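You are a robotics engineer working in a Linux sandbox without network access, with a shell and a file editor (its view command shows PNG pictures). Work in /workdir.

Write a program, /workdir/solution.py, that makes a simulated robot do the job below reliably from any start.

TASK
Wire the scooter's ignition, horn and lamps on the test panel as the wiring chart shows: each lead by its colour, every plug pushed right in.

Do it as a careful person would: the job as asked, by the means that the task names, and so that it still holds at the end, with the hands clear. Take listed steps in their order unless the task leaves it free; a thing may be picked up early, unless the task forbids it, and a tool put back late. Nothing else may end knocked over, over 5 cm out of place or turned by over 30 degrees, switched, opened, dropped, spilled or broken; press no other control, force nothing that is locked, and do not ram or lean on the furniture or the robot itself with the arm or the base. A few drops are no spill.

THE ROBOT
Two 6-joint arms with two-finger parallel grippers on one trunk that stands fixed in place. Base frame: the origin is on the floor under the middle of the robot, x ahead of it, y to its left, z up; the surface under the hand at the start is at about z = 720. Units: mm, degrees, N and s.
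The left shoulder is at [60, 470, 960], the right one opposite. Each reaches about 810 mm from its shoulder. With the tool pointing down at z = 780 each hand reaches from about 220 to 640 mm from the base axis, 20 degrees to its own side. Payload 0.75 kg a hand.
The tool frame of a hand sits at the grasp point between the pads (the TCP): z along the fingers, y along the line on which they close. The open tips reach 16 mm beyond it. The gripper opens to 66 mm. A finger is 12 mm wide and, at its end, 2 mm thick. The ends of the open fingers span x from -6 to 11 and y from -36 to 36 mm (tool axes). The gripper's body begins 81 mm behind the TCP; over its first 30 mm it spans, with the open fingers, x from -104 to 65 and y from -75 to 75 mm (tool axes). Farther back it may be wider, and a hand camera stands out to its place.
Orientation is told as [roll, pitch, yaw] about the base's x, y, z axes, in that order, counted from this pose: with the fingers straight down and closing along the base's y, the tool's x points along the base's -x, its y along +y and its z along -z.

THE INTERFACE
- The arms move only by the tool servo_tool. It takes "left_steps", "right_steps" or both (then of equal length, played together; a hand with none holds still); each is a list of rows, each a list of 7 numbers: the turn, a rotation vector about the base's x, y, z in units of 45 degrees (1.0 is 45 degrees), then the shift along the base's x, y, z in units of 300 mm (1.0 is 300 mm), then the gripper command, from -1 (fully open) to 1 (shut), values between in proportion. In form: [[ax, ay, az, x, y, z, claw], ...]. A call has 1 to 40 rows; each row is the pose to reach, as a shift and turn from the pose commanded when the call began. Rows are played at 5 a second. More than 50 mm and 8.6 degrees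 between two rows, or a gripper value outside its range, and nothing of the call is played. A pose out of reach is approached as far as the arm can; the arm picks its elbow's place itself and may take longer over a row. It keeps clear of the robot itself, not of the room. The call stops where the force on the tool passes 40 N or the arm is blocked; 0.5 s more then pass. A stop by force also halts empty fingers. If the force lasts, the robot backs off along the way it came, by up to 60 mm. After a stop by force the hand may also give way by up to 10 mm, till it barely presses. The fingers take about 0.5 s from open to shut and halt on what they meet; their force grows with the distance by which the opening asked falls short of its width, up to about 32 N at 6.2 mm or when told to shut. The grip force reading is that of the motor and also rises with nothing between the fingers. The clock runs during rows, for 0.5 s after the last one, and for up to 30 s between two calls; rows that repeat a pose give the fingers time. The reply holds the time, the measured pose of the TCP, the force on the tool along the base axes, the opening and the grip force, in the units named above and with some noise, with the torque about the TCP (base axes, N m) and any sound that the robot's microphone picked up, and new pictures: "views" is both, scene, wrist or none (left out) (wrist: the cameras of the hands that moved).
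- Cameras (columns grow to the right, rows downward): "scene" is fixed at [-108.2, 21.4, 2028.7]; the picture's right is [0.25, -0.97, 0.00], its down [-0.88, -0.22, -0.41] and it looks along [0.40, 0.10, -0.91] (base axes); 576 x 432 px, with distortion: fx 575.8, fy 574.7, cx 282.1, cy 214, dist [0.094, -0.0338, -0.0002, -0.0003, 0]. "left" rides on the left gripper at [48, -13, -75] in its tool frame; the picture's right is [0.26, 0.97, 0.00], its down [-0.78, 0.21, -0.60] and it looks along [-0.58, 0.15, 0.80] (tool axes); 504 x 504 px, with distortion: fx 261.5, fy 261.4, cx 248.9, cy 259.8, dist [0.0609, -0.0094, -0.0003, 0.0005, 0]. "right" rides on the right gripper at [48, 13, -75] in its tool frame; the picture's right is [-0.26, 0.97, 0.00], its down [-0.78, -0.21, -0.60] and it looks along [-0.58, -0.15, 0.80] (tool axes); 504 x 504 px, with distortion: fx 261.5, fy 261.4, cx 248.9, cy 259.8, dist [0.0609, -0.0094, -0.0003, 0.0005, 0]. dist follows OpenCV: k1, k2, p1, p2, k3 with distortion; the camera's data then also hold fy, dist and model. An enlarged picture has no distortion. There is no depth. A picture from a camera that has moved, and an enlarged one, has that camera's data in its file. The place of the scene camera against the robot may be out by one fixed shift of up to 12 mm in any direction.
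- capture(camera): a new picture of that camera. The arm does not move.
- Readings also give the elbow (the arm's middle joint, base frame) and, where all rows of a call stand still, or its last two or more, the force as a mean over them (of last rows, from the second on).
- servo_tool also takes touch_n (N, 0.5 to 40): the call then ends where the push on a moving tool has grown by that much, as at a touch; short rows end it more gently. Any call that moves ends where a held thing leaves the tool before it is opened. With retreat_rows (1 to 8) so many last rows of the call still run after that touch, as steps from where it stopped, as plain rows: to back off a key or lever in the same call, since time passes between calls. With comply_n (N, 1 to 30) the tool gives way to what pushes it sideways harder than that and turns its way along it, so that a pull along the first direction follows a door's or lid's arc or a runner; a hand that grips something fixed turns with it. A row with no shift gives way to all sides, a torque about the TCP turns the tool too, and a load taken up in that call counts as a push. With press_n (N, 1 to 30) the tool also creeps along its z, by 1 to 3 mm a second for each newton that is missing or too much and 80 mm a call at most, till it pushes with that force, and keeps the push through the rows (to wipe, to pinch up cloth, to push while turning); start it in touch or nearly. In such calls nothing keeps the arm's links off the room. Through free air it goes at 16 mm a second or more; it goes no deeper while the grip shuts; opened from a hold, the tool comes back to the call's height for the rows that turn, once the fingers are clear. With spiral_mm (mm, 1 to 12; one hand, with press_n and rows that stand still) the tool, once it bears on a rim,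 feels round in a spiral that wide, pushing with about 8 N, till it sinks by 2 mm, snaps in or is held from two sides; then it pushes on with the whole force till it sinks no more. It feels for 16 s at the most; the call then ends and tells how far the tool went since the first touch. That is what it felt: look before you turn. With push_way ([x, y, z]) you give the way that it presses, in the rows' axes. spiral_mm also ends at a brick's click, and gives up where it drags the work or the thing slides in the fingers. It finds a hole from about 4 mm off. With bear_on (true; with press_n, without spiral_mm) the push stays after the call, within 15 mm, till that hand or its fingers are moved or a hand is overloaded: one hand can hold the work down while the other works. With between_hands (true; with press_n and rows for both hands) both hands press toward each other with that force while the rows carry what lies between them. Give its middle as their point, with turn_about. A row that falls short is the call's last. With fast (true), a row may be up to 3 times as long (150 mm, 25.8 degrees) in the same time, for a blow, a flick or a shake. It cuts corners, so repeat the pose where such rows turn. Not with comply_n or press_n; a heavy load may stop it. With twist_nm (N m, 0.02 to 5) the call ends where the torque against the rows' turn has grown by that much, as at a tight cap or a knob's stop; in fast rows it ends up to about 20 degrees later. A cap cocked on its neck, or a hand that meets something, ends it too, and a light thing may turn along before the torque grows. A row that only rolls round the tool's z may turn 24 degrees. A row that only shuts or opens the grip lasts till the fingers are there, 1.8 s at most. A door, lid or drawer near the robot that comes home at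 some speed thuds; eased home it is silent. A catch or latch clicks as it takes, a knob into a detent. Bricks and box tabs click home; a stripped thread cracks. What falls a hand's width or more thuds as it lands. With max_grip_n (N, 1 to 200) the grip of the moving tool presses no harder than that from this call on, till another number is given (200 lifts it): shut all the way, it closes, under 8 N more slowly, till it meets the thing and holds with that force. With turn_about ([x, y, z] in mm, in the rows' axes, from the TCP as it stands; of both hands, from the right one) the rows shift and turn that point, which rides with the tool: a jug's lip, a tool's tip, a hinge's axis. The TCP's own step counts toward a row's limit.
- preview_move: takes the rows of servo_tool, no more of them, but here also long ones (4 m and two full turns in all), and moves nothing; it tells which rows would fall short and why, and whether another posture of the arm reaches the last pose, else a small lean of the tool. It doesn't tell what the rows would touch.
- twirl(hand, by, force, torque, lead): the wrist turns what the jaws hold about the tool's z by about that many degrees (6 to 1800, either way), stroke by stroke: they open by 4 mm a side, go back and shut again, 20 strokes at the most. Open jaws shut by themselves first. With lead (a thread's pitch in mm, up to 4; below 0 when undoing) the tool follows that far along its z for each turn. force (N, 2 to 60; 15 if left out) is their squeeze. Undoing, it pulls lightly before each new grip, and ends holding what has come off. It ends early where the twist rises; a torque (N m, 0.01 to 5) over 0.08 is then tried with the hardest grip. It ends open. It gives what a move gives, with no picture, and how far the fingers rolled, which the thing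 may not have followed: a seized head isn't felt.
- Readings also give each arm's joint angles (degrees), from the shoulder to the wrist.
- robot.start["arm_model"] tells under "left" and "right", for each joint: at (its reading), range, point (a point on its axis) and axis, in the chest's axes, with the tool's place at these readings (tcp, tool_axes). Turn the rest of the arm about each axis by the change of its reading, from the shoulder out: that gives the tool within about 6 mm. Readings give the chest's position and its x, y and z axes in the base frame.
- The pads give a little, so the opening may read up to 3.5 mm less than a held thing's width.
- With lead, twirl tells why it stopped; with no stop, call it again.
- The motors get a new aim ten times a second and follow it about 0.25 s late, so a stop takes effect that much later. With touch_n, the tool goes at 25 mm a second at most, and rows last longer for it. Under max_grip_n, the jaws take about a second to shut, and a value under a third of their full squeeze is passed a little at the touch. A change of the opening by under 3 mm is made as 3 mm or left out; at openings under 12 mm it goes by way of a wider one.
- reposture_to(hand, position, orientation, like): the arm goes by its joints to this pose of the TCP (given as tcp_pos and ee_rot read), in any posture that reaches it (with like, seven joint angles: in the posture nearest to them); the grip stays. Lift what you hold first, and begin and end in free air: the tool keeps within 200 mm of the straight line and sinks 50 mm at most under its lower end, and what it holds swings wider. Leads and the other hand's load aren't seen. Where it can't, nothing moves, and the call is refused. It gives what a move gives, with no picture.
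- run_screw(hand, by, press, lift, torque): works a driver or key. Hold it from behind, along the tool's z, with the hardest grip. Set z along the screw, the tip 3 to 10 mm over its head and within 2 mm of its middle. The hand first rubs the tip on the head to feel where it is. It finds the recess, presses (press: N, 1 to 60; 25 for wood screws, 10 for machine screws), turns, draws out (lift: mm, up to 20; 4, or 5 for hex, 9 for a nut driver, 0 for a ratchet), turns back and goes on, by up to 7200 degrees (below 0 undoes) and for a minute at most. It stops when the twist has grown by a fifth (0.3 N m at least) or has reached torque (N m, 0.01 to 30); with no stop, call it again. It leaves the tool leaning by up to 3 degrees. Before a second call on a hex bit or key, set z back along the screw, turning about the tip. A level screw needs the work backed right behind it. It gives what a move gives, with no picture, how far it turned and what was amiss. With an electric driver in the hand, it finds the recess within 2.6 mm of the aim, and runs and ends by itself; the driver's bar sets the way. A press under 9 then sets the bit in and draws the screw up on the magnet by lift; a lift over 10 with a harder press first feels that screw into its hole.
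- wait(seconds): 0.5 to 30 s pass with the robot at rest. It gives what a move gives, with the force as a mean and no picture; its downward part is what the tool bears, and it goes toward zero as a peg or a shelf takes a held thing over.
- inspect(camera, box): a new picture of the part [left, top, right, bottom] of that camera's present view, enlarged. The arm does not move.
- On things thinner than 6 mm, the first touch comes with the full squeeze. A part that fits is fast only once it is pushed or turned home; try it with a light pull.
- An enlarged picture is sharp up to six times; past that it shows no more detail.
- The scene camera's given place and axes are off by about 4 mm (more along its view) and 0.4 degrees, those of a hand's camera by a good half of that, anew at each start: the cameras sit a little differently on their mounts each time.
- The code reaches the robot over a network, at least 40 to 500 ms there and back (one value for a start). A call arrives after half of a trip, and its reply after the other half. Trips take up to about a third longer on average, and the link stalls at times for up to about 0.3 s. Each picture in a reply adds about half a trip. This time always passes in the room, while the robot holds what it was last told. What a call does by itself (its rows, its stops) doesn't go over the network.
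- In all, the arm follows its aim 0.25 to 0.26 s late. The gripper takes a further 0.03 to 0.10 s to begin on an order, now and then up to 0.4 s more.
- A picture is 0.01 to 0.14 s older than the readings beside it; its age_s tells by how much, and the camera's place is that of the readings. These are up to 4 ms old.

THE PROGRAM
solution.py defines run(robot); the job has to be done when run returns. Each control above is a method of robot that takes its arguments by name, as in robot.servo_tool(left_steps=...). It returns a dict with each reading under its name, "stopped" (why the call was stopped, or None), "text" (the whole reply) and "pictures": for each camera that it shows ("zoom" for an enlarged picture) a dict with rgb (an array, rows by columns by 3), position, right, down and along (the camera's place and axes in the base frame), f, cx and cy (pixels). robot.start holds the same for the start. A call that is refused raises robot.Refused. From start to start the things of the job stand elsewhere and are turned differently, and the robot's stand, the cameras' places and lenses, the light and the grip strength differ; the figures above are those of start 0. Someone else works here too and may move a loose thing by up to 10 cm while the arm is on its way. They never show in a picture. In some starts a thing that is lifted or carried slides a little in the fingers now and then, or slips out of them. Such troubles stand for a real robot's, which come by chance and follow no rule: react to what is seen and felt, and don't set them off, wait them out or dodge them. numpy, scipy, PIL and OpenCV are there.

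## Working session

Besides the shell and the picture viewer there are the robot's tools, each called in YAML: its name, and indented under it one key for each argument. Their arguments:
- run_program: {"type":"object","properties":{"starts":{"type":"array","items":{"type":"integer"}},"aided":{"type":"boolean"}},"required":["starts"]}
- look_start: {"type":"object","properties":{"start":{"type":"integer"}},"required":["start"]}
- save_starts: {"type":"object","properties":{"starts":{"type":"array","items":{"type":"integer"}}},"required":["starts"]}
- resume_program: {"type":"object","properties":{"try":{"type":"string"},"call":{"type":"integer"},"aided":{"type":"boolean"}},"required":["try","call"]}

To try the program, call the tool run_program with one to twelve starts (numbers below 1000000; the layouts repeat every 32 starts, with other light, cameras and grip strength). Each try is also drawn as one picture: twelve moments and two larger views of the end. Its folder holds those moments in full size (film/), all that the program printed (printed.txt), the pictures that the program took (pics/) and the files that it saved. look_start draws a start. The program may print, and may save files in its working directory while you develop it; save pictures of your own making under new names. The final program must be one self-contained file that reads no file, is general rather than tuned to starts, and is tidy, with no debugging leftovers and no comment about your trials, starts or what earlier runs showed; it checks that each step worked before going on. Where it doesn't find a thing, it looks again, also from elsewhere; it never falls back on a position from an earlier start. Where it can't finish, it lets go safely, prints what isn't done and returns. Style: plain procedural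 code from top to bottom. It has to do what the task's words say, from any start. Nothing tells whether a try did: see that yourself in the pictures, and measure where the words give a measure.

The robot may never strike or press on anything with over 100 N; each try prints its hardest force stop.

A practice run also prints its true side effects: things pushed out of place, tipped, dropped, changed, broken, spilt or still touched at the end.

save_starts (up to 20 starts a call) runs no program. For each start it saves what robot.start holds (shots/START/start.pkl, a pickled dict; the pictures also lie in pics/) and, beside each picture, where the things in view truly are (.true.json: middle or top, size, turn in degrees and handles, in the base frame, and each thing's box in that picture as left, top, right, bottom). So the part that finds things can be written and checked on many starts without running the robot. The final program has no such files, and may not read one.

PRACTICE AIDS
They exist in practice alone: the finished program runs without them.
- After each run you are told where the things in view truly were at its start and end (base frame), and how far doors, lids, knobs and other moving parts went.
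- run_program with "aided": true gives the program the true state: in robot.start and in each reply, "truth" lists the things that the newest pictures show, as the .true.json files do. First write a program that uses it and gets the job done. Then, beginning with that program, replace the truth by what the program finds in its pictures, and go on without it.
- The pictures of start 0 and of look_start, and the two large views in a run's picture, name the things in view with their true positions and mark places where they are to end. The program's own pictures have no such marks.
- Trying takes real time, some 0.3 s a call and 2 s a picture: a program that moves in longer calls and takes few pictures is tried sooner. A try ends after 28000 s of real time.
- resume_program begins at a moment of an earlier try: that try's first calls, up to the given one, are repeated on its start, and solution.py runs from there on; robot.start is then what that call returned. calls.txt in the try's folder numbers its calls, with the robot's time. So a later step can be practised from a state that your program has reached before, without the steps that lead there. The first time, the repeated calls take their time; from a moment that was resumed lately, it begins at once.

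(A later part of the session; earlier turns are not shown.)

```bash
cd /workdir && cat job.py
```

```text
# ---------------------------------------------------------------- room to move

# Upright shapes: x, y, half length, half width, rounding and top.
FIXTURES = [
    (0, 0, 2000, 2000, 0, BOARD_Z), (0, 0, *PLATE_HALF, 0, PLATE_Z),
    (-4, 142, 14, 39.5, 0, 0), (-4, 42, 14, 39.5, 0, 0), (-4, -50, 14, 21.5, 0, 0), (-4, -140, 14, 21.5, 0, 0),  # socket blocks
    (-72, 35, 14, 99.5, 0, 0), (-72, -115, 14, 21.5, 0, 0),
    (58, 142, 44, 44, 44, 10), (56, 42, 17, 35, 0, 14), (80, 42, 15, 8, 0, 8), (58, -50, 36, 36, 36, 0),  # magneto, coil, horn
    (58, -140, 44, 44, 44, 24), (-70, -163, 16, 22, 0, 2), (-70, 163, 19, 24, 0, 10),  # lamps, switch
    (0, 200, 20, 5, 0, -28), (0, -200, 20, 5, 0, -28), (110, 0, 5, 20, 0, -28), (-110, 0, 5, 20, 0, -28),  # cleats
    (265, 0, 100, 330, 0, -10), (276, 0, 100, 330, 0, 40), (289, 0, 100, 330, 0, 100), (305, 0, 100, 330, 0, 220),  # chart
    (0, 770, 2000, 200, 0, 2000), (220, -740, 300, 300, 0, 200)]  # wall, engine
TRUNK = (0, 0, 172, 600, 0, 885)


def lattice(xs, ys, zs):
    return np.stack(np.meshgrid(xs, ys, zs), -1).reshape(-1, 3).astype(float)


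def hand_points(opening):
    """Points on the fingers, the gripper's body, the two cameras and the wrist, in the tool's frame."""
    sections = np.array([(-81, -30, 25, 2, 40), (-30, -18, 16, 2, 25), (-6, -9.3, 12.2, 1, 14), (16, -1.4, 8.9, 0, 2)])
    parts = []
    for z in (16, 11, 5, -2, -10, -20, -32, -45, -60):
        back, front, inner, outer = (np.interp(z, sections[:, 0], column) for column in sections.T[1:])
        parts.append(lattice([back, front], np.outer([-1, 1], np.array([inner, outer]) + opening / 2).ravel(), z))
    across = np.linspace(-1, 1, 5)
    return np.vstack(parts + [
        lattice([-30, 25], np.linspace(-75, 75, 13), [-81, -125]), lattice([-35, 35], [-35, 35], [-160, -200]),
        lattice([36, 48], 20 * across, -72), lattice([50, 66], 30 * across, [-81, -110]),
        lattice([-55, -80], 25 * across, -81), lattice(-104, 25 * across, [-96, -130])])


def distance_to(shapes, points):
    s = np.reshape(shapes, (-1, 6))
    d = np.abs(points[:, None, :2] - s[:, :2]) - s[:, 2:4] + s[:, 4:5]
    flat = norm(d.clip(0), axis=2) + d.max(2).clip(None, 0) - s[:, 4]
    high = points[:, None, 2] - s[:, 5]
    return np.where((flat > 0) & (high > 0), np.hypot(flat, high), np.maximum(flat, high)).min(1, initial=1e3)


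def seated_shapes(top):
    return [(*SOCKETS[socket][:2], 7, 7, 7, top) for socket in state['seated']]


def awkwardness(hand, T, points):
    """A price for a pose: it grows toward the joints' limits and toward things, and is endless beyond them."""
    panel = nudge(state['x'][:6])
    q = inverse(hand, panel @ T) - state['x'][arm_part(hand)][OFFSET]
    slack = np.minimum(q - LIMITS[0], LIMITS[1] - q)
    if slack.min() < 0:
        return np.inf
    placed, reach = apply(T, points), norm(points - FINGERTIP, axis=1)
    room = np.minimum(distance_to(FIXTURES + seated_shapes(36), placed), distance_to([TRUNK], apply(panel, placed))) - 0.04 * reach
    if room.min() < 0:
        return np.inf
    crowded = (1 - room / (1 + 0.08 * reach)).clip(0).max()
    brushed = (1 - distance_to(seated_shapes(75), placed) / 15).clip(0, 1).max()
    return ((1 - slack / [20, 20, 20, 20, 27, 20]).clip(0) ** 2).sum() * 4 + crowded * 4 + brushed * 2


def raised(T, height):
    return frame(p=height * UP) @ T


def above(T, points, level):
    """The pose lifted, if need be, till all the points are at this level."""
    return raised(T, max(0, level - apply(T, points)[:, 2].min()))


def holding(hand):
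    return state[hand]['opening'] == 0 and 9 < state[hand]['gap'] < 16


def travel(hand, T, level=110, load=()):
    """Go to T by way of a level that the hand and its load stay above."""
    points = np.vstack([hand_points(state[hand]['opening']), *load])
    for _ in range(3):
        start, end = above(tool(hand), points, level), above(T, points, level)
        path = line(hand, tool(hand), start, 25)
        first, last = path[-1], joints_for(hand, end)
        n = int(max(np.abs(last - first).max() / 7, norm(end[:3, 3] - start[:3, 3]) / 35)) + 1
        for s in np.arange(1, n) / n:
            q = first + (last - first) * s
            pose = frame(true_tool(hand, q)[:3, :3], start[:3, 3] + (end[:3, 3] - start[:3, 3]) * s)
            path.append(bring_to(hand, q, above(pose, points, level)[:3, 3]))
        follow(hand, path + [last] + line(hand, end, T, 20), hold=1)
        if norm(tool(hand)[:3, 3] - T[:3, 3]) < 20:
            return True
        note(hand, 'SHORT', T[:3, 3])  # DEBUG
        if len(load) and not holding(hand):
            break
    return False


def park(hand):
    state[hand]['opening'] = 66.0
    travel(hand, inv(nudge(state['x'][:6])) @ frame(attitude(0, 0), (310, -440 * SIDE[hand], SOCKET_HEIGHT + 260)), 140)


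def call_up(hand):
    """Make this the hand at work, with the other one out of its way."""
    if state['at work'] not in (None, hand):
        park(state['at work'])
    state['at work'] = hand


def outward(hand, point):
    return heading_of(apply(nudge(state['x'][:6]), point) - state[hand]['shoulder'])


# ---------------------------------------------------------------- getting to know the arms

def viewpoint(target, R, distance):
    return frame(R, np.array(target, float) - distance * R[:, 2] - 10 * R[:, 0])


def learn_arm(hand):
    """Look at the panel from several sides, to learn where the arm, its camera and its fingers truly are."""
    call_up(hand)
    pics = []
    side = -SIDE[hand]
    for (x, y), swing, tilt, distance in [((-30, 90), 30, 0, 190), ((-30, 20), 80, 25, 90), ((-30, 40), 85, 50, 80),
                                          ((-30, 100), -25, 0, 100), ((-10, 130), 115, -35, 90), ((-30, 40), 0, 35, 110)]:
        target = np.array([x, y * side, 0])
        options = [viewpoint(target, attitude(outward(hand, target) + side * swing * s, tilt + more), distance)
                   for s in (1, 0.75, 0.5, 0.25, 0) for more in (0, -15, 15, 30, 45)]
        T = next((T for T in options if awkwardness(hand, T, hand_points(66)) < 3), None)
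        if T is not None:
            travel(hand, T, 60)
            pics.append(look(hand))
            note(hand, 'learn', pics[-1]['marks'], pic=pics[-1])  # DEBUG
            if not pics[0]['marks']:
                return False
    if sum(pic['marks'] > 0 for pic in pics) < 3:
        return False
    find_fingers(hand, pics)
    return True


# ---------------------------------------------------------------- finding plugs

LOOKOUTS = [(x, y, BOARD_Z) for y in (260, -260, 100, -100, 370, -370) for x in (-110, 50)] + [(-140, 0, BOARD_Z)]


def close_up(hand, point, half):
    """An enlarged picture of what lies within so many mm of a point."""
    arm = state[hand]
    T = tool(hand) @ tool_camera(hand)
    pic = dict(f=262, cx=252, cy=252, T=T)
    size = np.clip(half * pic['f'] / max(apply(inv(T), point)[2], 30), 42, 250)
    corner = np.clip(pixels(pic, point) - size, 0, 504 - 2 * size)
    pic = dict(state['robot'].inspect(camera=hand, box=[int(b) for b in (*corner, *(corner + 2 * size))])['pictures']['zoom'])
    arm['q'] = inverse(hand, camera_frame(pic) @ inv(arm['mount']))
    return dict(pic, T=tool(hand) @ tool_camera(hand))


def measure_plug(hand, colour, P, doubt, sway, least=0.62):
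    """The pose of the plug that should be near P, or None if too few of its edges are seen."""
    pic = close_up(hand, P[:3, 3], 30 + 2 * doubt)
    ray = unit(P[:3, 3] - pic['T'][:3, 3])
    rough, score = match_plug([pic], colour, P, doubt * np.eye(3) + 1.5 * doubt * np.outer(ray, ray), sway)
    fits = []
    for start, rounds in ((P, 0), (rough, 0), (rough, 2), (P, 2)):
        if all(share < least + 0.18 for _, share in fits):
            fits.append(fit_plug(pic, start, rounds))
    P, share = max(fits, key=lambda fit: fit[1])
    note(hand, 'plug', colour, score, share, P[:3, 3], P[:3, 2], pic=pic, plug=P)  # DEBUG
    return P if share > least else None


def mouth(socket):
    return np.array([*SOCKETS[socket][:2], 0.0])


def standing_plug(socket, short=0):
    return plug_frame(mouth(socket) + (BODY + short) * UP, -UP)


def sockets_of(colour):
    return [socket for socket, lead in state['seated'].items() if lead == colour]


def is_seated(P):
    return any(norm(P[:3, 3] - mouth(socket) - BODY * UP) < 16 and P[2, 2] < -0.5 for socket in state['seated'])


def overlook(target, turned, slant=0):
    """Bring the nearer hand's camera over a place and take a picture."""
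    options = [(awkwardness(hand, T, hand_points(66)) + abs(tilt - slant) / 15 + abs(swing - turned) / 20 + (hand != state['at work']) * 2
                + SIDE[hand] * target[1] / 100, hand, T)
               for hand in SIDE for swing in range(-120, 121, 30) for tilt in (0, -15, 15, 30, 45)
               for T in [above(viewpoint(target, attitude(outward(hand, target) + swing, tilt), 180), hand_points(66), 120)]]
    price, hand, T = min(options, key=lambda option: option[0])
    if price == np.inf:
        return None
    call_up(hand)
    state[hand]['opening'] = 66.0
    travel(hand, T)
    return look(hand)


def find_loose_plugs(colour, socket):
    """The plugs of a colour that are not home; the search begins where the lead was last seen, and at the socket if that was tried."""
    near = state['last seen'][colour]
    views = [(near, 0), (near, 60), (near, -60)] + [(place, 0) for place in sorted(LOOKOUTS, key=lambda place: norm(place - near))]
    found, wanted = [], 2 - len(sockets_of(colour))
    for n, (target, turned) in enumerate(views):
        if len(found) == wanted or (found and n >= 3):
            break
        pic = overlook(np.array(target, float), turned)
        if pic is None:
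            continue
        note(pic['hand'], 'overlook', target, pic['marks'], pic=pic)  # DEBUG
        roughs = [rough for rough in spot_plugs(pic, colour) if not is_seated(rough)][:5]
        if socket in state['tried'] and norm(target[:2] - mouth(socket)[:2]) < 100:
            roughs.append(standing_plug(socket, 3))
        for rough in roughs:
            if len(found) < wanted and all(norm(rough[:3, 3] - other[:3, 3]) > 10 for other in found):
                P = measure_plug(pic['hand'], colour, rough, 4, 0.3)
                if P is not None and not is_seated(P) and all(norm(P[:3, 3] - other[:3, 3]) > 10 for other in found):
                    found.append(P)
    return found


# ---------------------------------------------------------------- taking hold

GOOD_ANGLES, RELEASE = (50, 56, 61), 26


def grasp_pose(P, angle, lean=0, shallow=0):
    """The tool's pose on a plug, with this angle between fingers and pin, leaning to the side about the plug's axis."""
    R = turn([0, -angle, 0])
    fingertip = np.array([shallow - 4.7 + 5.15 * abs(R[2, 2]), 0, 3])
    return plug_frame(P[:3, 3], P[:3, 2]) @ frame(turn([0, 0, lean])) @ frame(R, fingertip - R @ FINGERTIP)


def hover(G, height):
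    """The grasp drawn back so that the plug stays in the plane between the fingers."""
    return frame(p=height * unit(UP - G[:3, 1] * G[2, 1] - 0.2 * G[:3, 2])) @ G


def upright(H, socket, height, heading):
    """The tool's pose that holds the plug over a socket with the pin's tip at a height. H is the plug's pose in the hand."""
    plug = plug_frame((*SOCKETS[socket][:2], height + PIN_TIP), -UP, -zyz(heading, 90)[:, 2])
    return plug @ inv(plug_frame(H[:3, 3], H[:3, 2], -UP))


def plan_insertion(hand, H, socket):
    """The price and the heading of the easiest way to put the held plug into the socket."""
    if not 35 < np.degrees(np.arccos(H[2, 2])) < 66:
        return np.inf, 0
    points = hand_points(RELEASE)
    return min((max(awkwardness(hand, upright(H, socket, z, heading), points) for z in (-15, 30)) + abs(wrap(heading - 25)) / 60, heading)
               for heading in range(-130, 131, 5))


def insertion_price(hand, angle, socket):
    """What it will cost to put a plug that is held at this angle straight into the socket."""
    key = hand, angle, socket, len(state['seated'])
    if key not in state['prices']:
        H = inv(grasp_pose(np.eye(4), angle)) @ plug_frame((0, 0, 0), UP)
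        state['prices'][key] = plan_insertion(hand, H, socket)[0] + abs(angle - GOOD_ANGLES[0]) / 6
    return state['prices'][key]


def plan_grasp(hand, P, socket):
    """The price and the figures of the best grasp on a plug; one that has to be followed by a second grasp costs more."""
    best = np.inf, None
    regrasp = min(min(insertion_price(hand, angle, socket) for angle in GOOD_ANGLES) + 9, 22)
    if inverse(hand, nudge(state['x'][:6]) @ frame(attitude(outward(hand, P[:3, 3]), 60), P[:3, 3]))[2] < LIMITS[0, 2]:
        return best
    for angle in GOOD_ANGLES + (75, 90, 105, 120):
        onward = min(insertion_price(hand, angle, socket), regrasp)
        for opening, shallow in ((32, 0), (24, 1.4), (21, 2.9)):
            points = hand_points(opening)
            for lean in sorted([-7, 7, *range(-180, 180, 12)], key=abs):
                G = grasp_pose(P, angle, lean, shallow)
                price = onward + shallow * 1.5 + 4 * (1 + G[2, 2])
                if price < best[0] and G[2, 2] < -0.45:
                    price += awkwardness(hand, G, points)
                    if price < best[0]:
                        best = price, (opening, angle, lean, shallow)
    return best


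def check_hold(hand, colour):
    """Whether the fingers hold a plug; its pose in the hand is measured anew."""
    arm = state[hand]
    if not holding(hand):
        note(hand, 'LOST')  # DEBUG
        return False
    P = measure_plug(hand, colour, tool(hand) @ arm['plug'], 3, 0.2, least=0.52)
    if P is not None and np.abs(apply(inv(tool(hand)) @ P, [UP * PIN_TIP, -UP * BODY])[:, 1]).max() < 2.5:
        arm['plug'] = inv(tool(hand)) @ P
    note(hand, 'held', P is not None, arm['plug'][:3, 3], np.degrees(np.arccos(arm['plug'][2, 2])))  # DEBUG
    return True


def let_go(hand):
    """Open a little and draw the fingers back."""
    set_opening(hand, RELEASE, rows=3)
    glide(hand, raised(tool(hand) @ frame(p=-14 * UP), 10), step=8, hold=0)


def close_on(hand, colour, P, G):
    """Go to the grasp G on the plug at P, take it and lift it; tells whether it came."""
    glide(hand, G, step=3)
    settle(hand, G, tolerance=1, tries=2)
    note(hand, 'down', twist(inv(G) @ tool(hand)))  # DEBUG
    set_opening(hand, 0, rows=4)
    state[hand]['plug'] = inv(tool(hand)) @ P
    glide(hand, raised(G, 30), step=12)
    return check_hold(hand, colour)


def pick(hand, colour, P, socket):
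    """Take the plug that was seen at P, and tell whether it came."""
    call_up(hand)
    for attempt in range(3):
        price, plan = plan_grasp(hand, P, socket)
        note(hand, 'grasp', price, plan, P[:3, 3], heading_of(P[:3, 2]))  # DEBUG
        if plan is None:
            return False
        state[hand]['opening'], *grip = plan
        planned = P
        travel(hand, hover(grasp_pose(P, *grip), 40), 110 if attempt == 0 else -100)
< truncated lines 330-352 >
...n (-245, 245)]


def plan_rest(hand, colour, socket):
    """Where on the board to put the held plug: the tool's pose there, and the angle at which this hand is to take it again.
    Without an angle it is left to the other hand; the lead will then swing it round till the pin points away from the far end."""
    H, other = state[hand]['plug'], 'left' if hand == 'right' else 'right'
    held = inv(plug_frame(H[:3, 3], H[:3, 2], -UP))
    here = apply(tool(hand), H[:3, 3])[:2]
    anchors = [SOCKETS[seat][:2] for seat in sockets_of(colour)]
    root = (anchors + [state['last seen'][colour][:2]])[0]
    leads = [place[:2] for lead, place in state['last seen'].items() if lead != colour and len(sockets_of(lead)) < 2]
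    points, best = hand_points(24), (np.inf, None, None)
    for place in np.array(RESTS):
        if any(norm(place - anchor) > 190 for anchor in anchors):
            continue
        cost = (norm(place - here) + norm(place - SOCKETS[socket][:2])) / 100 + sum(norm((place - lead) * [1, 0.7]) < 78 for lead in leads) * 8
        away = heading_of(place - root)
        swung = lying_plug(*place, BOARD_Z + RADIUS + 1, away)
        handover = min(insertion_price(other, angle, socket) for angle in GOOD_ANGLES) + 4 + min(
            awkwardness(other, grasp_pose(swung, angle), points) + more for angle, more in ((50, 0), (58, 1), (90, 8)))
        for heading in range(-180, 180, 15):
            P = lying_plug(*place, BOARD_Z + RADIUS + 1, heading)
            T = P @ held
            price = cost + abs(wrap(heading - away)) / 45
            if price < best[0]:
                price += awkwardness(hand, raised(T, 3), points)
            for angle in (*GOOD_ANGLES, None) if price < best[0] else ():
                onward = insertion_price(hand, angle, socket) + awkwardness(hand, grasp_pose(P, angle), points) if angle else handover
                if price + onward < best[0]:
                    best = price + onward, T, angle
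    note(hand, 'rest', best[0], best[2], None if best[1] is None else ((best[1] @ H)[:3, 3], heading_of((best[1] @ H)[:3, 2])))  # DEBUG
    return best[1:]


def tow(hand, colour, place):
    """Carry the held plug far enough from the lead's other end, which is out of reach at this place, to draw that after it."""
    points = hand_points(0)
    poses = [true_tool(hand, bring_to(hand, state[hand]['q'], (x, y, 70))) for x, y in RESTS]
    T = min(poses, key=lambda T: abs(norm(T[:2, 3] - place[:2]) - 310) / 10 + abs(T[1, 3] - place[1]) / 40 + min(awkwardness(hand, T, points), 99))
    note(hand, 'tow', T[:3, 3])  # DEBUG
    return carry(hand, colour, T)


def lay_down(hand, colour, socket, keep):
    """Put the held plug on the board and, if it is to be kept, take it again at a better angle. Tells whether it is held."""
    T, angle = plan_rest(hand, colour, socket)
    if T is None:
        glide(hand, raised(tool(hand), -60), step=5, touch_n=10)
    elif carry(hand, colour, raised(T, 20)):
        glide(hand, T, step=5)
        settle(hand, T, tolerance=1.5, tries=2)
    P = tool(hand) @ state[hand]['plug']
    state['last seen'][colour] = P[:3, 3]
    if keep and angle and holding(hand) and P[2, 3] < BOARD_Z + 2 * RADIUS:
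        set_opening(hand, 15.5, rows=3)
        P = lying_plug(*P[:2, 3], BOARD_Z + RADIUS, heading_of(P[:3, 2]))
        return close_on(hand, colour, P, grasp_pose(P, angle))
    let_go(hand)
    return False


# ---------------------------------------------------------------- plugging in

FINGER_CORNER = np.array([8.9, 0.0, 16.0])


def steer(hand, point, place):
    follow(hand, [bring_to(hand, state[hand]['q'], place, point)], hold=1)


def touch_down(hand, tip, target):
    """Steer the pin down onto the socket's mouth. It aims a little short, since the arm slides outward as it presses."""
    target = target - 1.1 * zyz(outward(hand, target), 90)[:, 2]
    trail = [apply(tool(hand), tip) - target]  # DEBUG
    for height in (6, 4, 3, 3, 3, 3):
        miss = apply(tool(hand), tip) - target
        if norm(miss[:2]) > 0.9 or miss[2] > 4.5:
            steer(hand, tip, target + height * UP)
            trail.append(apply(tool(hand), tip) - target)  # DEBUG
    for height in (-1, -3):
        steer(hand, tip, target + height * UP)
        trail.append(apply(tool(hand), tip) - target)  # DEBUG
    note(hand, 'enter', *trail[-4:])  # DEBUG


def push(hand, point, place, forces):
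    """Press a point of the tool down, harder each round till one round after a snap, and ease off. Tells whether it snapped.
    The push rocks round, since a plug jams unless it stands straight; only the light rounds are used far above the place."""
    arm = state[hand]
    out = zyz(outward(hand, place), 90)[:, 2]
    aim, snaps, bias = arm['q'] + arm['slack'], state['snaps'], 0
    miss = apply(tool(hand), point) - place
    variant = (len(state['seated']) + int(state['x'][3])) % 3  # DEBUG
    trail = ['ABC'[variant]]; old = np.zeros(3)  # DEBUG
    for force in forces:
        if miss[2] < 4.5 if force < 6 else miss[2] > 7:
            continue
        last = state['snaps'] > snaps
        q = bring_to(hand, arm['q'], place + max(miss[2] - 4, 0) * UP, point)
        sway = [min(force / 2, 6) * (np.sin(a) * out + 0.35 * np.cos(a) * np.cross(UP, out)) for a in -np.arange(7) * np.pi / 3] + [0]
        if variant == 0 and force > 6: sway = [old - bias * out + s * min(force / 2, 6) * out for s in (0, -1, -1, 0, 1, 1, 0, 0)]  # DEBUG
        aims = [q + yielding(hand, q, point, side + bias * out - force * UP) for side in sway]
        done = play(hand, aims, aim)
        aim = aims[-1] if done else arm['q']
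        miss = apply(tool(hand), point) - place
        bias = np.clip(bias - 2 * (miss @ out + 0.08 * force), -4, 4)
        old = np.clip(old - 2 * miss * [1, 1, 0], -7, 7); bias *= variant != 2 or force < 6  # DEBUG
        trail += [force, np.array([miss @ out, miss @ np.cross(UP, out), miss[2] + place[2]]), round(arm['force'][2]), '*' * (state['snaps'] - snaps)]  # DEBUG
        if last or not done or norm(miss[:2]) > 5 or norm(arm['force']) > 34:
            break
    note(hand, 'pushed', *trail)  # DEBUG
    play(hand, [(aim + arm['q']) / 2, arm['q']], aim)
    arm['slack'] = np.zeros(6)
    return state['snaps'] > snaps


def shortfall(hand, colour, socket):
    """How far the plug that stands in the socket is from being right down, or None if none is seen there."""
    P = measure_plug(hand, colour, standing_plug(socket, 1), 2, 0.1, least=0.52)
    if P is None or P[2, 2] > -0.95:
        return None
    eye = (tool(hand) @ tool_camera(hand))[:3, 3] - mouth(socket)
    ray = P[:3, 3] - mouth(socket) - eye
    centre = eye - ray * (eye[:2] @ ray[:2]) / (ray[:2] @ ray[:2])
    return centre[2] - BODY if norm(centre[:2]) < 3 and norm(centre - eye - ray) < 0.06 * norm(ray) else None


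def see_home(hand, colour, socket, snapped):
    """With the open fingers just behind a plug that stands in its socket: make sure that it is right down.
    If it is not, it is pushed by its tail, where the fingers cannot slide."""
    for attempt in range(5):
        short = shortfall(hand, colour, socket)
        note(hand, 'short', short)  # DEBUG
        if snapped if short is None else short < 0.1 + 0.25 * snapped + 0.2 * attempt:
            return True
        if attempt == 4:
            return False
        place = mouth(socket) + 1.5 * unit(tool(hand)[:3, 2] * [1, 1, 0]) + (2 * BODY + 1.5 + (4 if short is None else short)) * UP
        for back in (8, 3, 0, 0):
            steer(hand, FINGER_CORNER + back * UP, place + back / 2 * UP)
        set_opening(hand, 0, rows=4)
        if state[hand]['gap'] < 3:
            let_go(hand)
            return False
        snapped |= push(hand, FINGER_CORNER, place * [1, 1, 0] + (2 * BODY + 3) * UP, (12, 17, 22, 25, 27, 28, 28))
        let_go(hand)


def insert(hand, colour, socket):
    """Carry the held plug to the socket and push it home, and tell whether that worked."""
    arm = state[hand]
    for along, across in ((0, 0), (0, 0), (1.5, 0), (-1.5, 0), (0, 1.5), (0, -1.5)):
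        price, heading = plan_insertion(hand, arm['plug'], socket)
        note(hand, 'insertion', price, heading)  # DEBUG
        if price == np.inf or not carry(hand, colour, upright(arm['plug'], socket, 22, heading)):
            return False
        if awkwardness(hand, upright(arm['plug'], socket, -15, heading), hand_points(RELEASE)) == np.inf:
            continue
        glide(hand, upright(arm['plug'], socket, 10, heading), step=8)
        pic = look(hand, (90, 0, 410, 320))
        note(hand, 'over', pic['marks'], pic=pic)  # DEBUG
        if not check_hold(hand, colour):
            return False
        state['tried'].add(socket)
        tip = apply(arm['plug'], PIN_TIP * UP)
        touch_down(hand, tip, mouth(socket) + turn([0, 0, heading]) @ [along, across, 0])
        snapped = push(hand, tip, mouth(socket) - 11 * UP, (3, 4, 5, 9, 13, 17, 20, 22))
        if snapped or (apply(tool(hand), tip)[2] < -4 and check_hold(hand, colour) and apply(tool(hand) @ arm['plug'], PIN_TIP * UP)[2] < -6):
            let_go(hand)
            return see_home(hand, colour, socket, snapped)
        glide(hand, raised(tool(hand), 20), step=5)
        if not check_hold(hand, colour):
            return False
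    return False


def connect(colour, socket):
    """Get a plug of this colour into the socket, and tell whether that worked."""
    for _ in range(6):
        plugs = find_loose_plugs(colour, socket)
        if not plugs:
            return False
        prices = [min((plan_grasp(hand, P, socket)[0], hand) for hand in SIDE) for P in plugs]
        note('left', 'options', prices)  # DEBUG
        i = np.argmin([price + norm(P[:3, 3] - state['last seen'][colour]) / 5 for (price, _), P in zip(prices, plugs)])
        (price, hand), other = prices[i], plugs[i - 1][:3, 3]
        state['last seen'][colour] = other
        if price == np.inf:
            return False
        if not pick(hand, colour, plugs[i], socket):
            continue
        if prices[i - 1][0] == np.inf:
            tow(hand, colour, other)
        for keep in (True, True, True, False):
            if holding(hand) and insert(hand, colour, socket):
                state['seated'][socket] = colour
                return True
            if not holding(hand):
                state['last seen'][colour] = np.r_[tool(hand)[:2, 3], PLATE_Z]
                break
            if not lay_down(hand, colour, socket, keep):
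                break
    return False


# ---------------------------------------------------------------- checking the work

def push_again(colour, socket):
    """Go back to a plug that stands too high in its socket, and tell whether it is home then."""
    H = inv(grasp_pose(np.eye(4), GOOD_ANGLES[0])) @ plug_frame((0, 0, 0), UP)
    (price, heading), hand = min((plan_insertion(hand, H, socket), hand) for hand in SIDE)
    if price == np.inf:
        return False
    call_up(hand)
    state[hand]['opening'] = RELEASE
    T = upright(H, socket, -4, heading)
    travel(hand, T @ frame(p=-35 * UP))
    look(hand)
    glide(hand, T @ frame(p=-14 * UP), step=8)
    look(hand)
    return see_home(hand, colour, socket, False)


def is_empty(pic, socket):
    """Whether the socket's ring shows, which a plug would cover."""
    score = match_mark(pic, pic['rgb'].astype(np.float32).mean(2), pic['T'], state['marks'][list(SOCKETS).index(socket)], 2, 3)
    return score is not None and score.max() > 0.8


def check_work():
    """Look at every plug once more, since work on its neighbours may have drawn it out; those that are not home are struck off."""
    unseen, faulty = list(state['seated']), []
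    for turned in (0, 60, -60):
        for y in (-100, 0, 110):
            near = [socket for socket in unseen if abs(SOCKETS[socket][1] - y) < 65]
            pic = overlook(np.array([-35, y, BODY]), turned, 15) if near else None
            if pic is not None: note(pic['hand'], 'check', y, turned, pic['marks'], pic=pic)  # DEBUG
            for socket in near if pic is not None and pic['marks'] else ():
                short = np.inf if is_empty(pic, socket) else shortfall(pic['hand'], state['seated'][socket], socket)
                note(pic['hand'], 'checked', socket, short)  # DEBUG
                if short is not None:
                    unseen.remove(socket)
                    faulty += [socket] * int(short > 1.5)
    note('left', 'unseen', unseen, faulty)  # DEBUG
    for socket in faulty:
        colour = state['seated'].pop(socket)
        state['last seen'][colour] = mouth(socket)
        if push_again(colour, socket):
            state['seated'][socket] = colour


# ---------------------------------------------------------------- the job

# The wiring chart: each lead, its two sockets in the order in which they are wired, and the place beside the panel where it is kept.
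WIRING = [('red', 'MAGNETO IGN', 'COIL IGN', (60, 255)), ('yellow', 'MAGNETO LIGHT', 'SWITCH IN', (20, 255)),
          ('white', 'SWITCH STOP', 'COIL STOP', (-70, 255)), ('green', 'HORN HORN', 'SWITCH HORN', (110, -255)),
          ('blue', 'HEADLAMP HEAD', 'SWITCH HEAD', (20, -255)), ('purple', 'TAIL LAMP TAIL', 'SWITCH TAIL', (-70, -255))]


def find_panel():
    """Find the panel and learn both arms by it; if that fails, the arms are moved aside for another look."""
    for _ in range(3):
        state['x'] = np.r_[panel_from_afar(), np.zeros(60)]
        state['P'] = np.diag(np.r_[0.1, 0.1, 2, 15, 15, 1, ARM_SPREAD, ARM_SPREAD] ** 2)
        if learn_arm('right') and learn_arm('left'):
            return True
        for hand in SIDE:
            park(hand)
    return False


def open_jobs():
    return [(colour, socket) for colour, *sockets, _ in WIRING for socket in sockets if socket not in state['seated']]


def wire_panel():
    if not find_panel():
        print('The panel was not found.')
        return
    dump('learnt')  # DEBUG
    for _ in range(3):
        for colour, socket in open_jobs():
            ok = connect(colour, socket)  # DEBUG=connect(colour, socket)
            print('RESULT', colour, socket, ok); scene((-20, 0, 30), 300); dump(socket.replace(' ', '_'))  # DEBUG
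        check_work()
        if not open_jobs():
            return


def run(robot):
    start_up(robot)
    state.update({'marks': draw_marks(), 'seated': {}, 'tried': set(), 'prices': {}, 'at work': 'right',
                  'last seen': {colour: np.array([*place, BOARD_Z]) for colour, _, _, place in WIRING}})
    try:
        wire_panel()
    except robot.Refused as reason:
        print('A move was refused:', reason)
    if holding(state['at work']):
        let_go(state['at work'])
    park(state['at work'])
    for colour, socket in open_jobs():
        print(f'Not done: no {colour} plug is home in {socket}.')
    scene((-20, 0, 30), 300); print(' ' * 3000)  # DEBUG
```

```bash
cd /workdir && sed -n 325,358p job.py; cat dev.py log.sh show.py t21.py
```

```text
        if plan is None:
            return False
        state[hand]['opening'], *grip = plan
        planned = P
        travel(hand, hover(grasp_pose(P, *grip), 40), 110 if attempt == 0 else -100)
        P = measure_plug(hand, colour, P, 5, 0.2)
        if P is None:
            return False
        if norm(P[:3, 3] - planned[:3, 3]) < 6 and P[:3, 2] @ planned[:3, 2] > 0.99:
            break
    glide(hand, hover(grasp_pose(P, *grip), 9), step=10)
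    P = measure_plug(hand, colour, P, 2, 0.1)
    return P is not None and close_on(hand, colour, P, grasp_pose(P, *grip))


def carry(hand, colour, T):
    """Bring the held plug to where the tool is at T, and tell whether it is there and still held."""
    H = state[hand]['plug']
    start, end = (apply(pose, H[:3, 3])[:2] for pose in (tool(hand), T))
    route = np.c_[np.linspace(start, end, 12), np.zeros(12)]
    loops = [(*SOCKETS[socket][:2], 7, 7, 7, 1) for socket, lead in state['seated'].items() if lead != colour]
    level = 75 if distance_to(loops, route).min() < 35 else 40 if distance_to(FIXTURES[1:2], route + PLATE_Z * UP).min() < 10 else -20
    return travel(hand, T, level if norm(end - start) > 20 else -100, [apply(H, PIN_TIP * UP)]) and check_hold(hand, colour)


# ---------------------------------------------------------------- putting a plug down for a better hold

RESTS = [(-150, y) for y in range(-240, 241, 40)] + [(x, y) for x in (-90, -45, 0, 45, 90) for y in (-245, 245)]


def plan_rest(hand, colour, socket):
    """Where on the board to put the held plug: the tool's pose there, and the angle at which this hand is to take it again.
    Without an angle it is left to the other hand; the lead will then swing it round till the pin points away from the far end."""
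    H, other = state[hand]['plug'], 'left' if hand == 'right' else 'right'


import pickle
np.set_printoptions(precision=2, suppress=True, linewidth=250)
count = [0]
def slim():
    return {k: v for k, v in state.items() if k not in ('robot', 'marks', 'reply')}
def fmt(v):
    if isinstance(v, (float, np.floating)): return '%.2f' % v
    if isinstance(v, (tuple, list)): return '(' + ', '.join(fmt(a) for a in v) + ')'
    if isinstance(v, np.ndarray): return '[' + ' '.join(('%.2f' if np.abs(v).max() < 1.01 else '%.1f') % a for a in v.ravel()) + ']'
    return str(v)
def note(hand, what, *values, pic=None, plug=None):
    r = state['reply']; name = ''
    if pic is not None:
        count[0] += 1; name = 'p%03d' % count[0]
        small = dict(pic); small['png'] = cv2.imencode('.png', small.pop('rgb'))[1].tobytes()
        pickle.dump(dict(pic=small, state=slim(), plug=plug, what=what), open(name + '.pkl', 'wb'))
    print('%6.1f' % r['clock'], hand[0], what, name, *[fmt(v) for v in values], '|', *tool(hand)[:3, 3].round().astype(int), 'q', *state[hand]['q'].round().astype(int), 'g', state[hand]['gap'])
def dump(name='state'):
    pickle.dump(slim(), open(name + '.pkl', 'wb')); print('dumped', name, 'at', state['reply']['clock'])
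def restore(robot, data):
    import base64, zlib
    state.update(pickle.loads(zlib.decompress(base64.b64decode(data)))); state['robot'] = robot; state.setdefault('snaps', 0); state['prices'] = {}; state['marks'] = draw_marks(); take_readings(robot.start)
def scene(centre, half=200):
    pic = state['robot'].start['pictures'].get('scene') if 'scenecam' not in state else state['scenecam']
    pic = state['scenecam'] = {k: v for k, v in pic.items() if k != 'rgb'}
    c = apply(nudge(state['x'][:6]), centre)
    u, v = pixels(pic, c, camera_frame(pic)); w = min(half * pic['f'] / norm(c - pic['position']), 288)
    u = np.clip(u, w, 576 - w); v = np.clip(v, .75 * w, 432 - .75 * w)
    note('left', 'scene', pic=state['robot'].inspect(camera='scene', box=[int(u - w), int(v - .75 * w), int(u + w), int(v + .75 * w)])['pictures']['zoom'])
#!/bin/bash
# log.sh run [pattern] [width]
grep -E "${2:-RESULT|pushed|lay down|depth|grasp|insertion}" runs/$1/printed.txt | sed -e 's/ it sank and bears again.*/ SANK/' -e 's/the force on the tool passed its limit.*/FORCE/' -e 's/  */ /g' | cut -c1-${3:-130}
import sys
exec(open('/workdir/lib.py').read())
# usage: show.py rundir cols size n n n-m ...
run,cols,size=sys.argv[1],int(sys.argv[2]),int(sys.argv[3])
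ims=[]; ns=[]
for a in sys.argv[4:]:
    if a[0].isdigit():
        b=a.split('-'); ns+=['p%03d'%i for i in range(int(b[0]),int(b[-1])+1)]
    else:
        import re
        ns+=[m.group(1) for m in re.finditer(r' %s (p\d\d\d)'%a, open(f'/workdir/runs/{run}/printed.txt').read())]
for n in ns:
    if not os.path.exists(f'/workdir/runs/{run}/{n}.pkl'): continue
    pic=load(run,n); im=bright(pic['rgb'])
    if pic['plug'] is not None:
        P=pic['plug']; X,_=plug_outline(apply(inv(P),pic['T'][:3,3])); X=np.vstack([X,[[0,0,PIN_TIP]]])
        for u in pixels(pic,apply(P,X)): cv2.circle(im,tuple(np.clip(u+.5,-999,999).astype(int)),1,(255,0,255),-1)
    k=size/im.shape[1]; im=cv2.resize(im,None,fx=k,fy=k,interpolation=cv2.INTER_AREA if k<1 else cv2.INTER_CUBIC)
    cv2.putText(im,n+' '+pic['what'],(3,14),0,0.5,(0,255,255),1); ims.append(im)
sheet(ims,cols)
import sys,re
exec(open('/workdir/lib.py').read())
ims=[]
for run in sys.argv[2:]:
    ns=[m.group(1) for m in re.finditer(r' scene (p\d\d\d)', open(f'/workdir/runs/{run}/printed.txt').read())]
    for i in eval(sys.argv[1]):
        pic=load(run,ns[i]); im=bright(pic['rgb'],0.6); h,w=im.shape[:2]
        ims.append(cv2.resize(im,(640,480),interpolation=cv2.INTER_CUBIC))
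sheet(ims,3)
```

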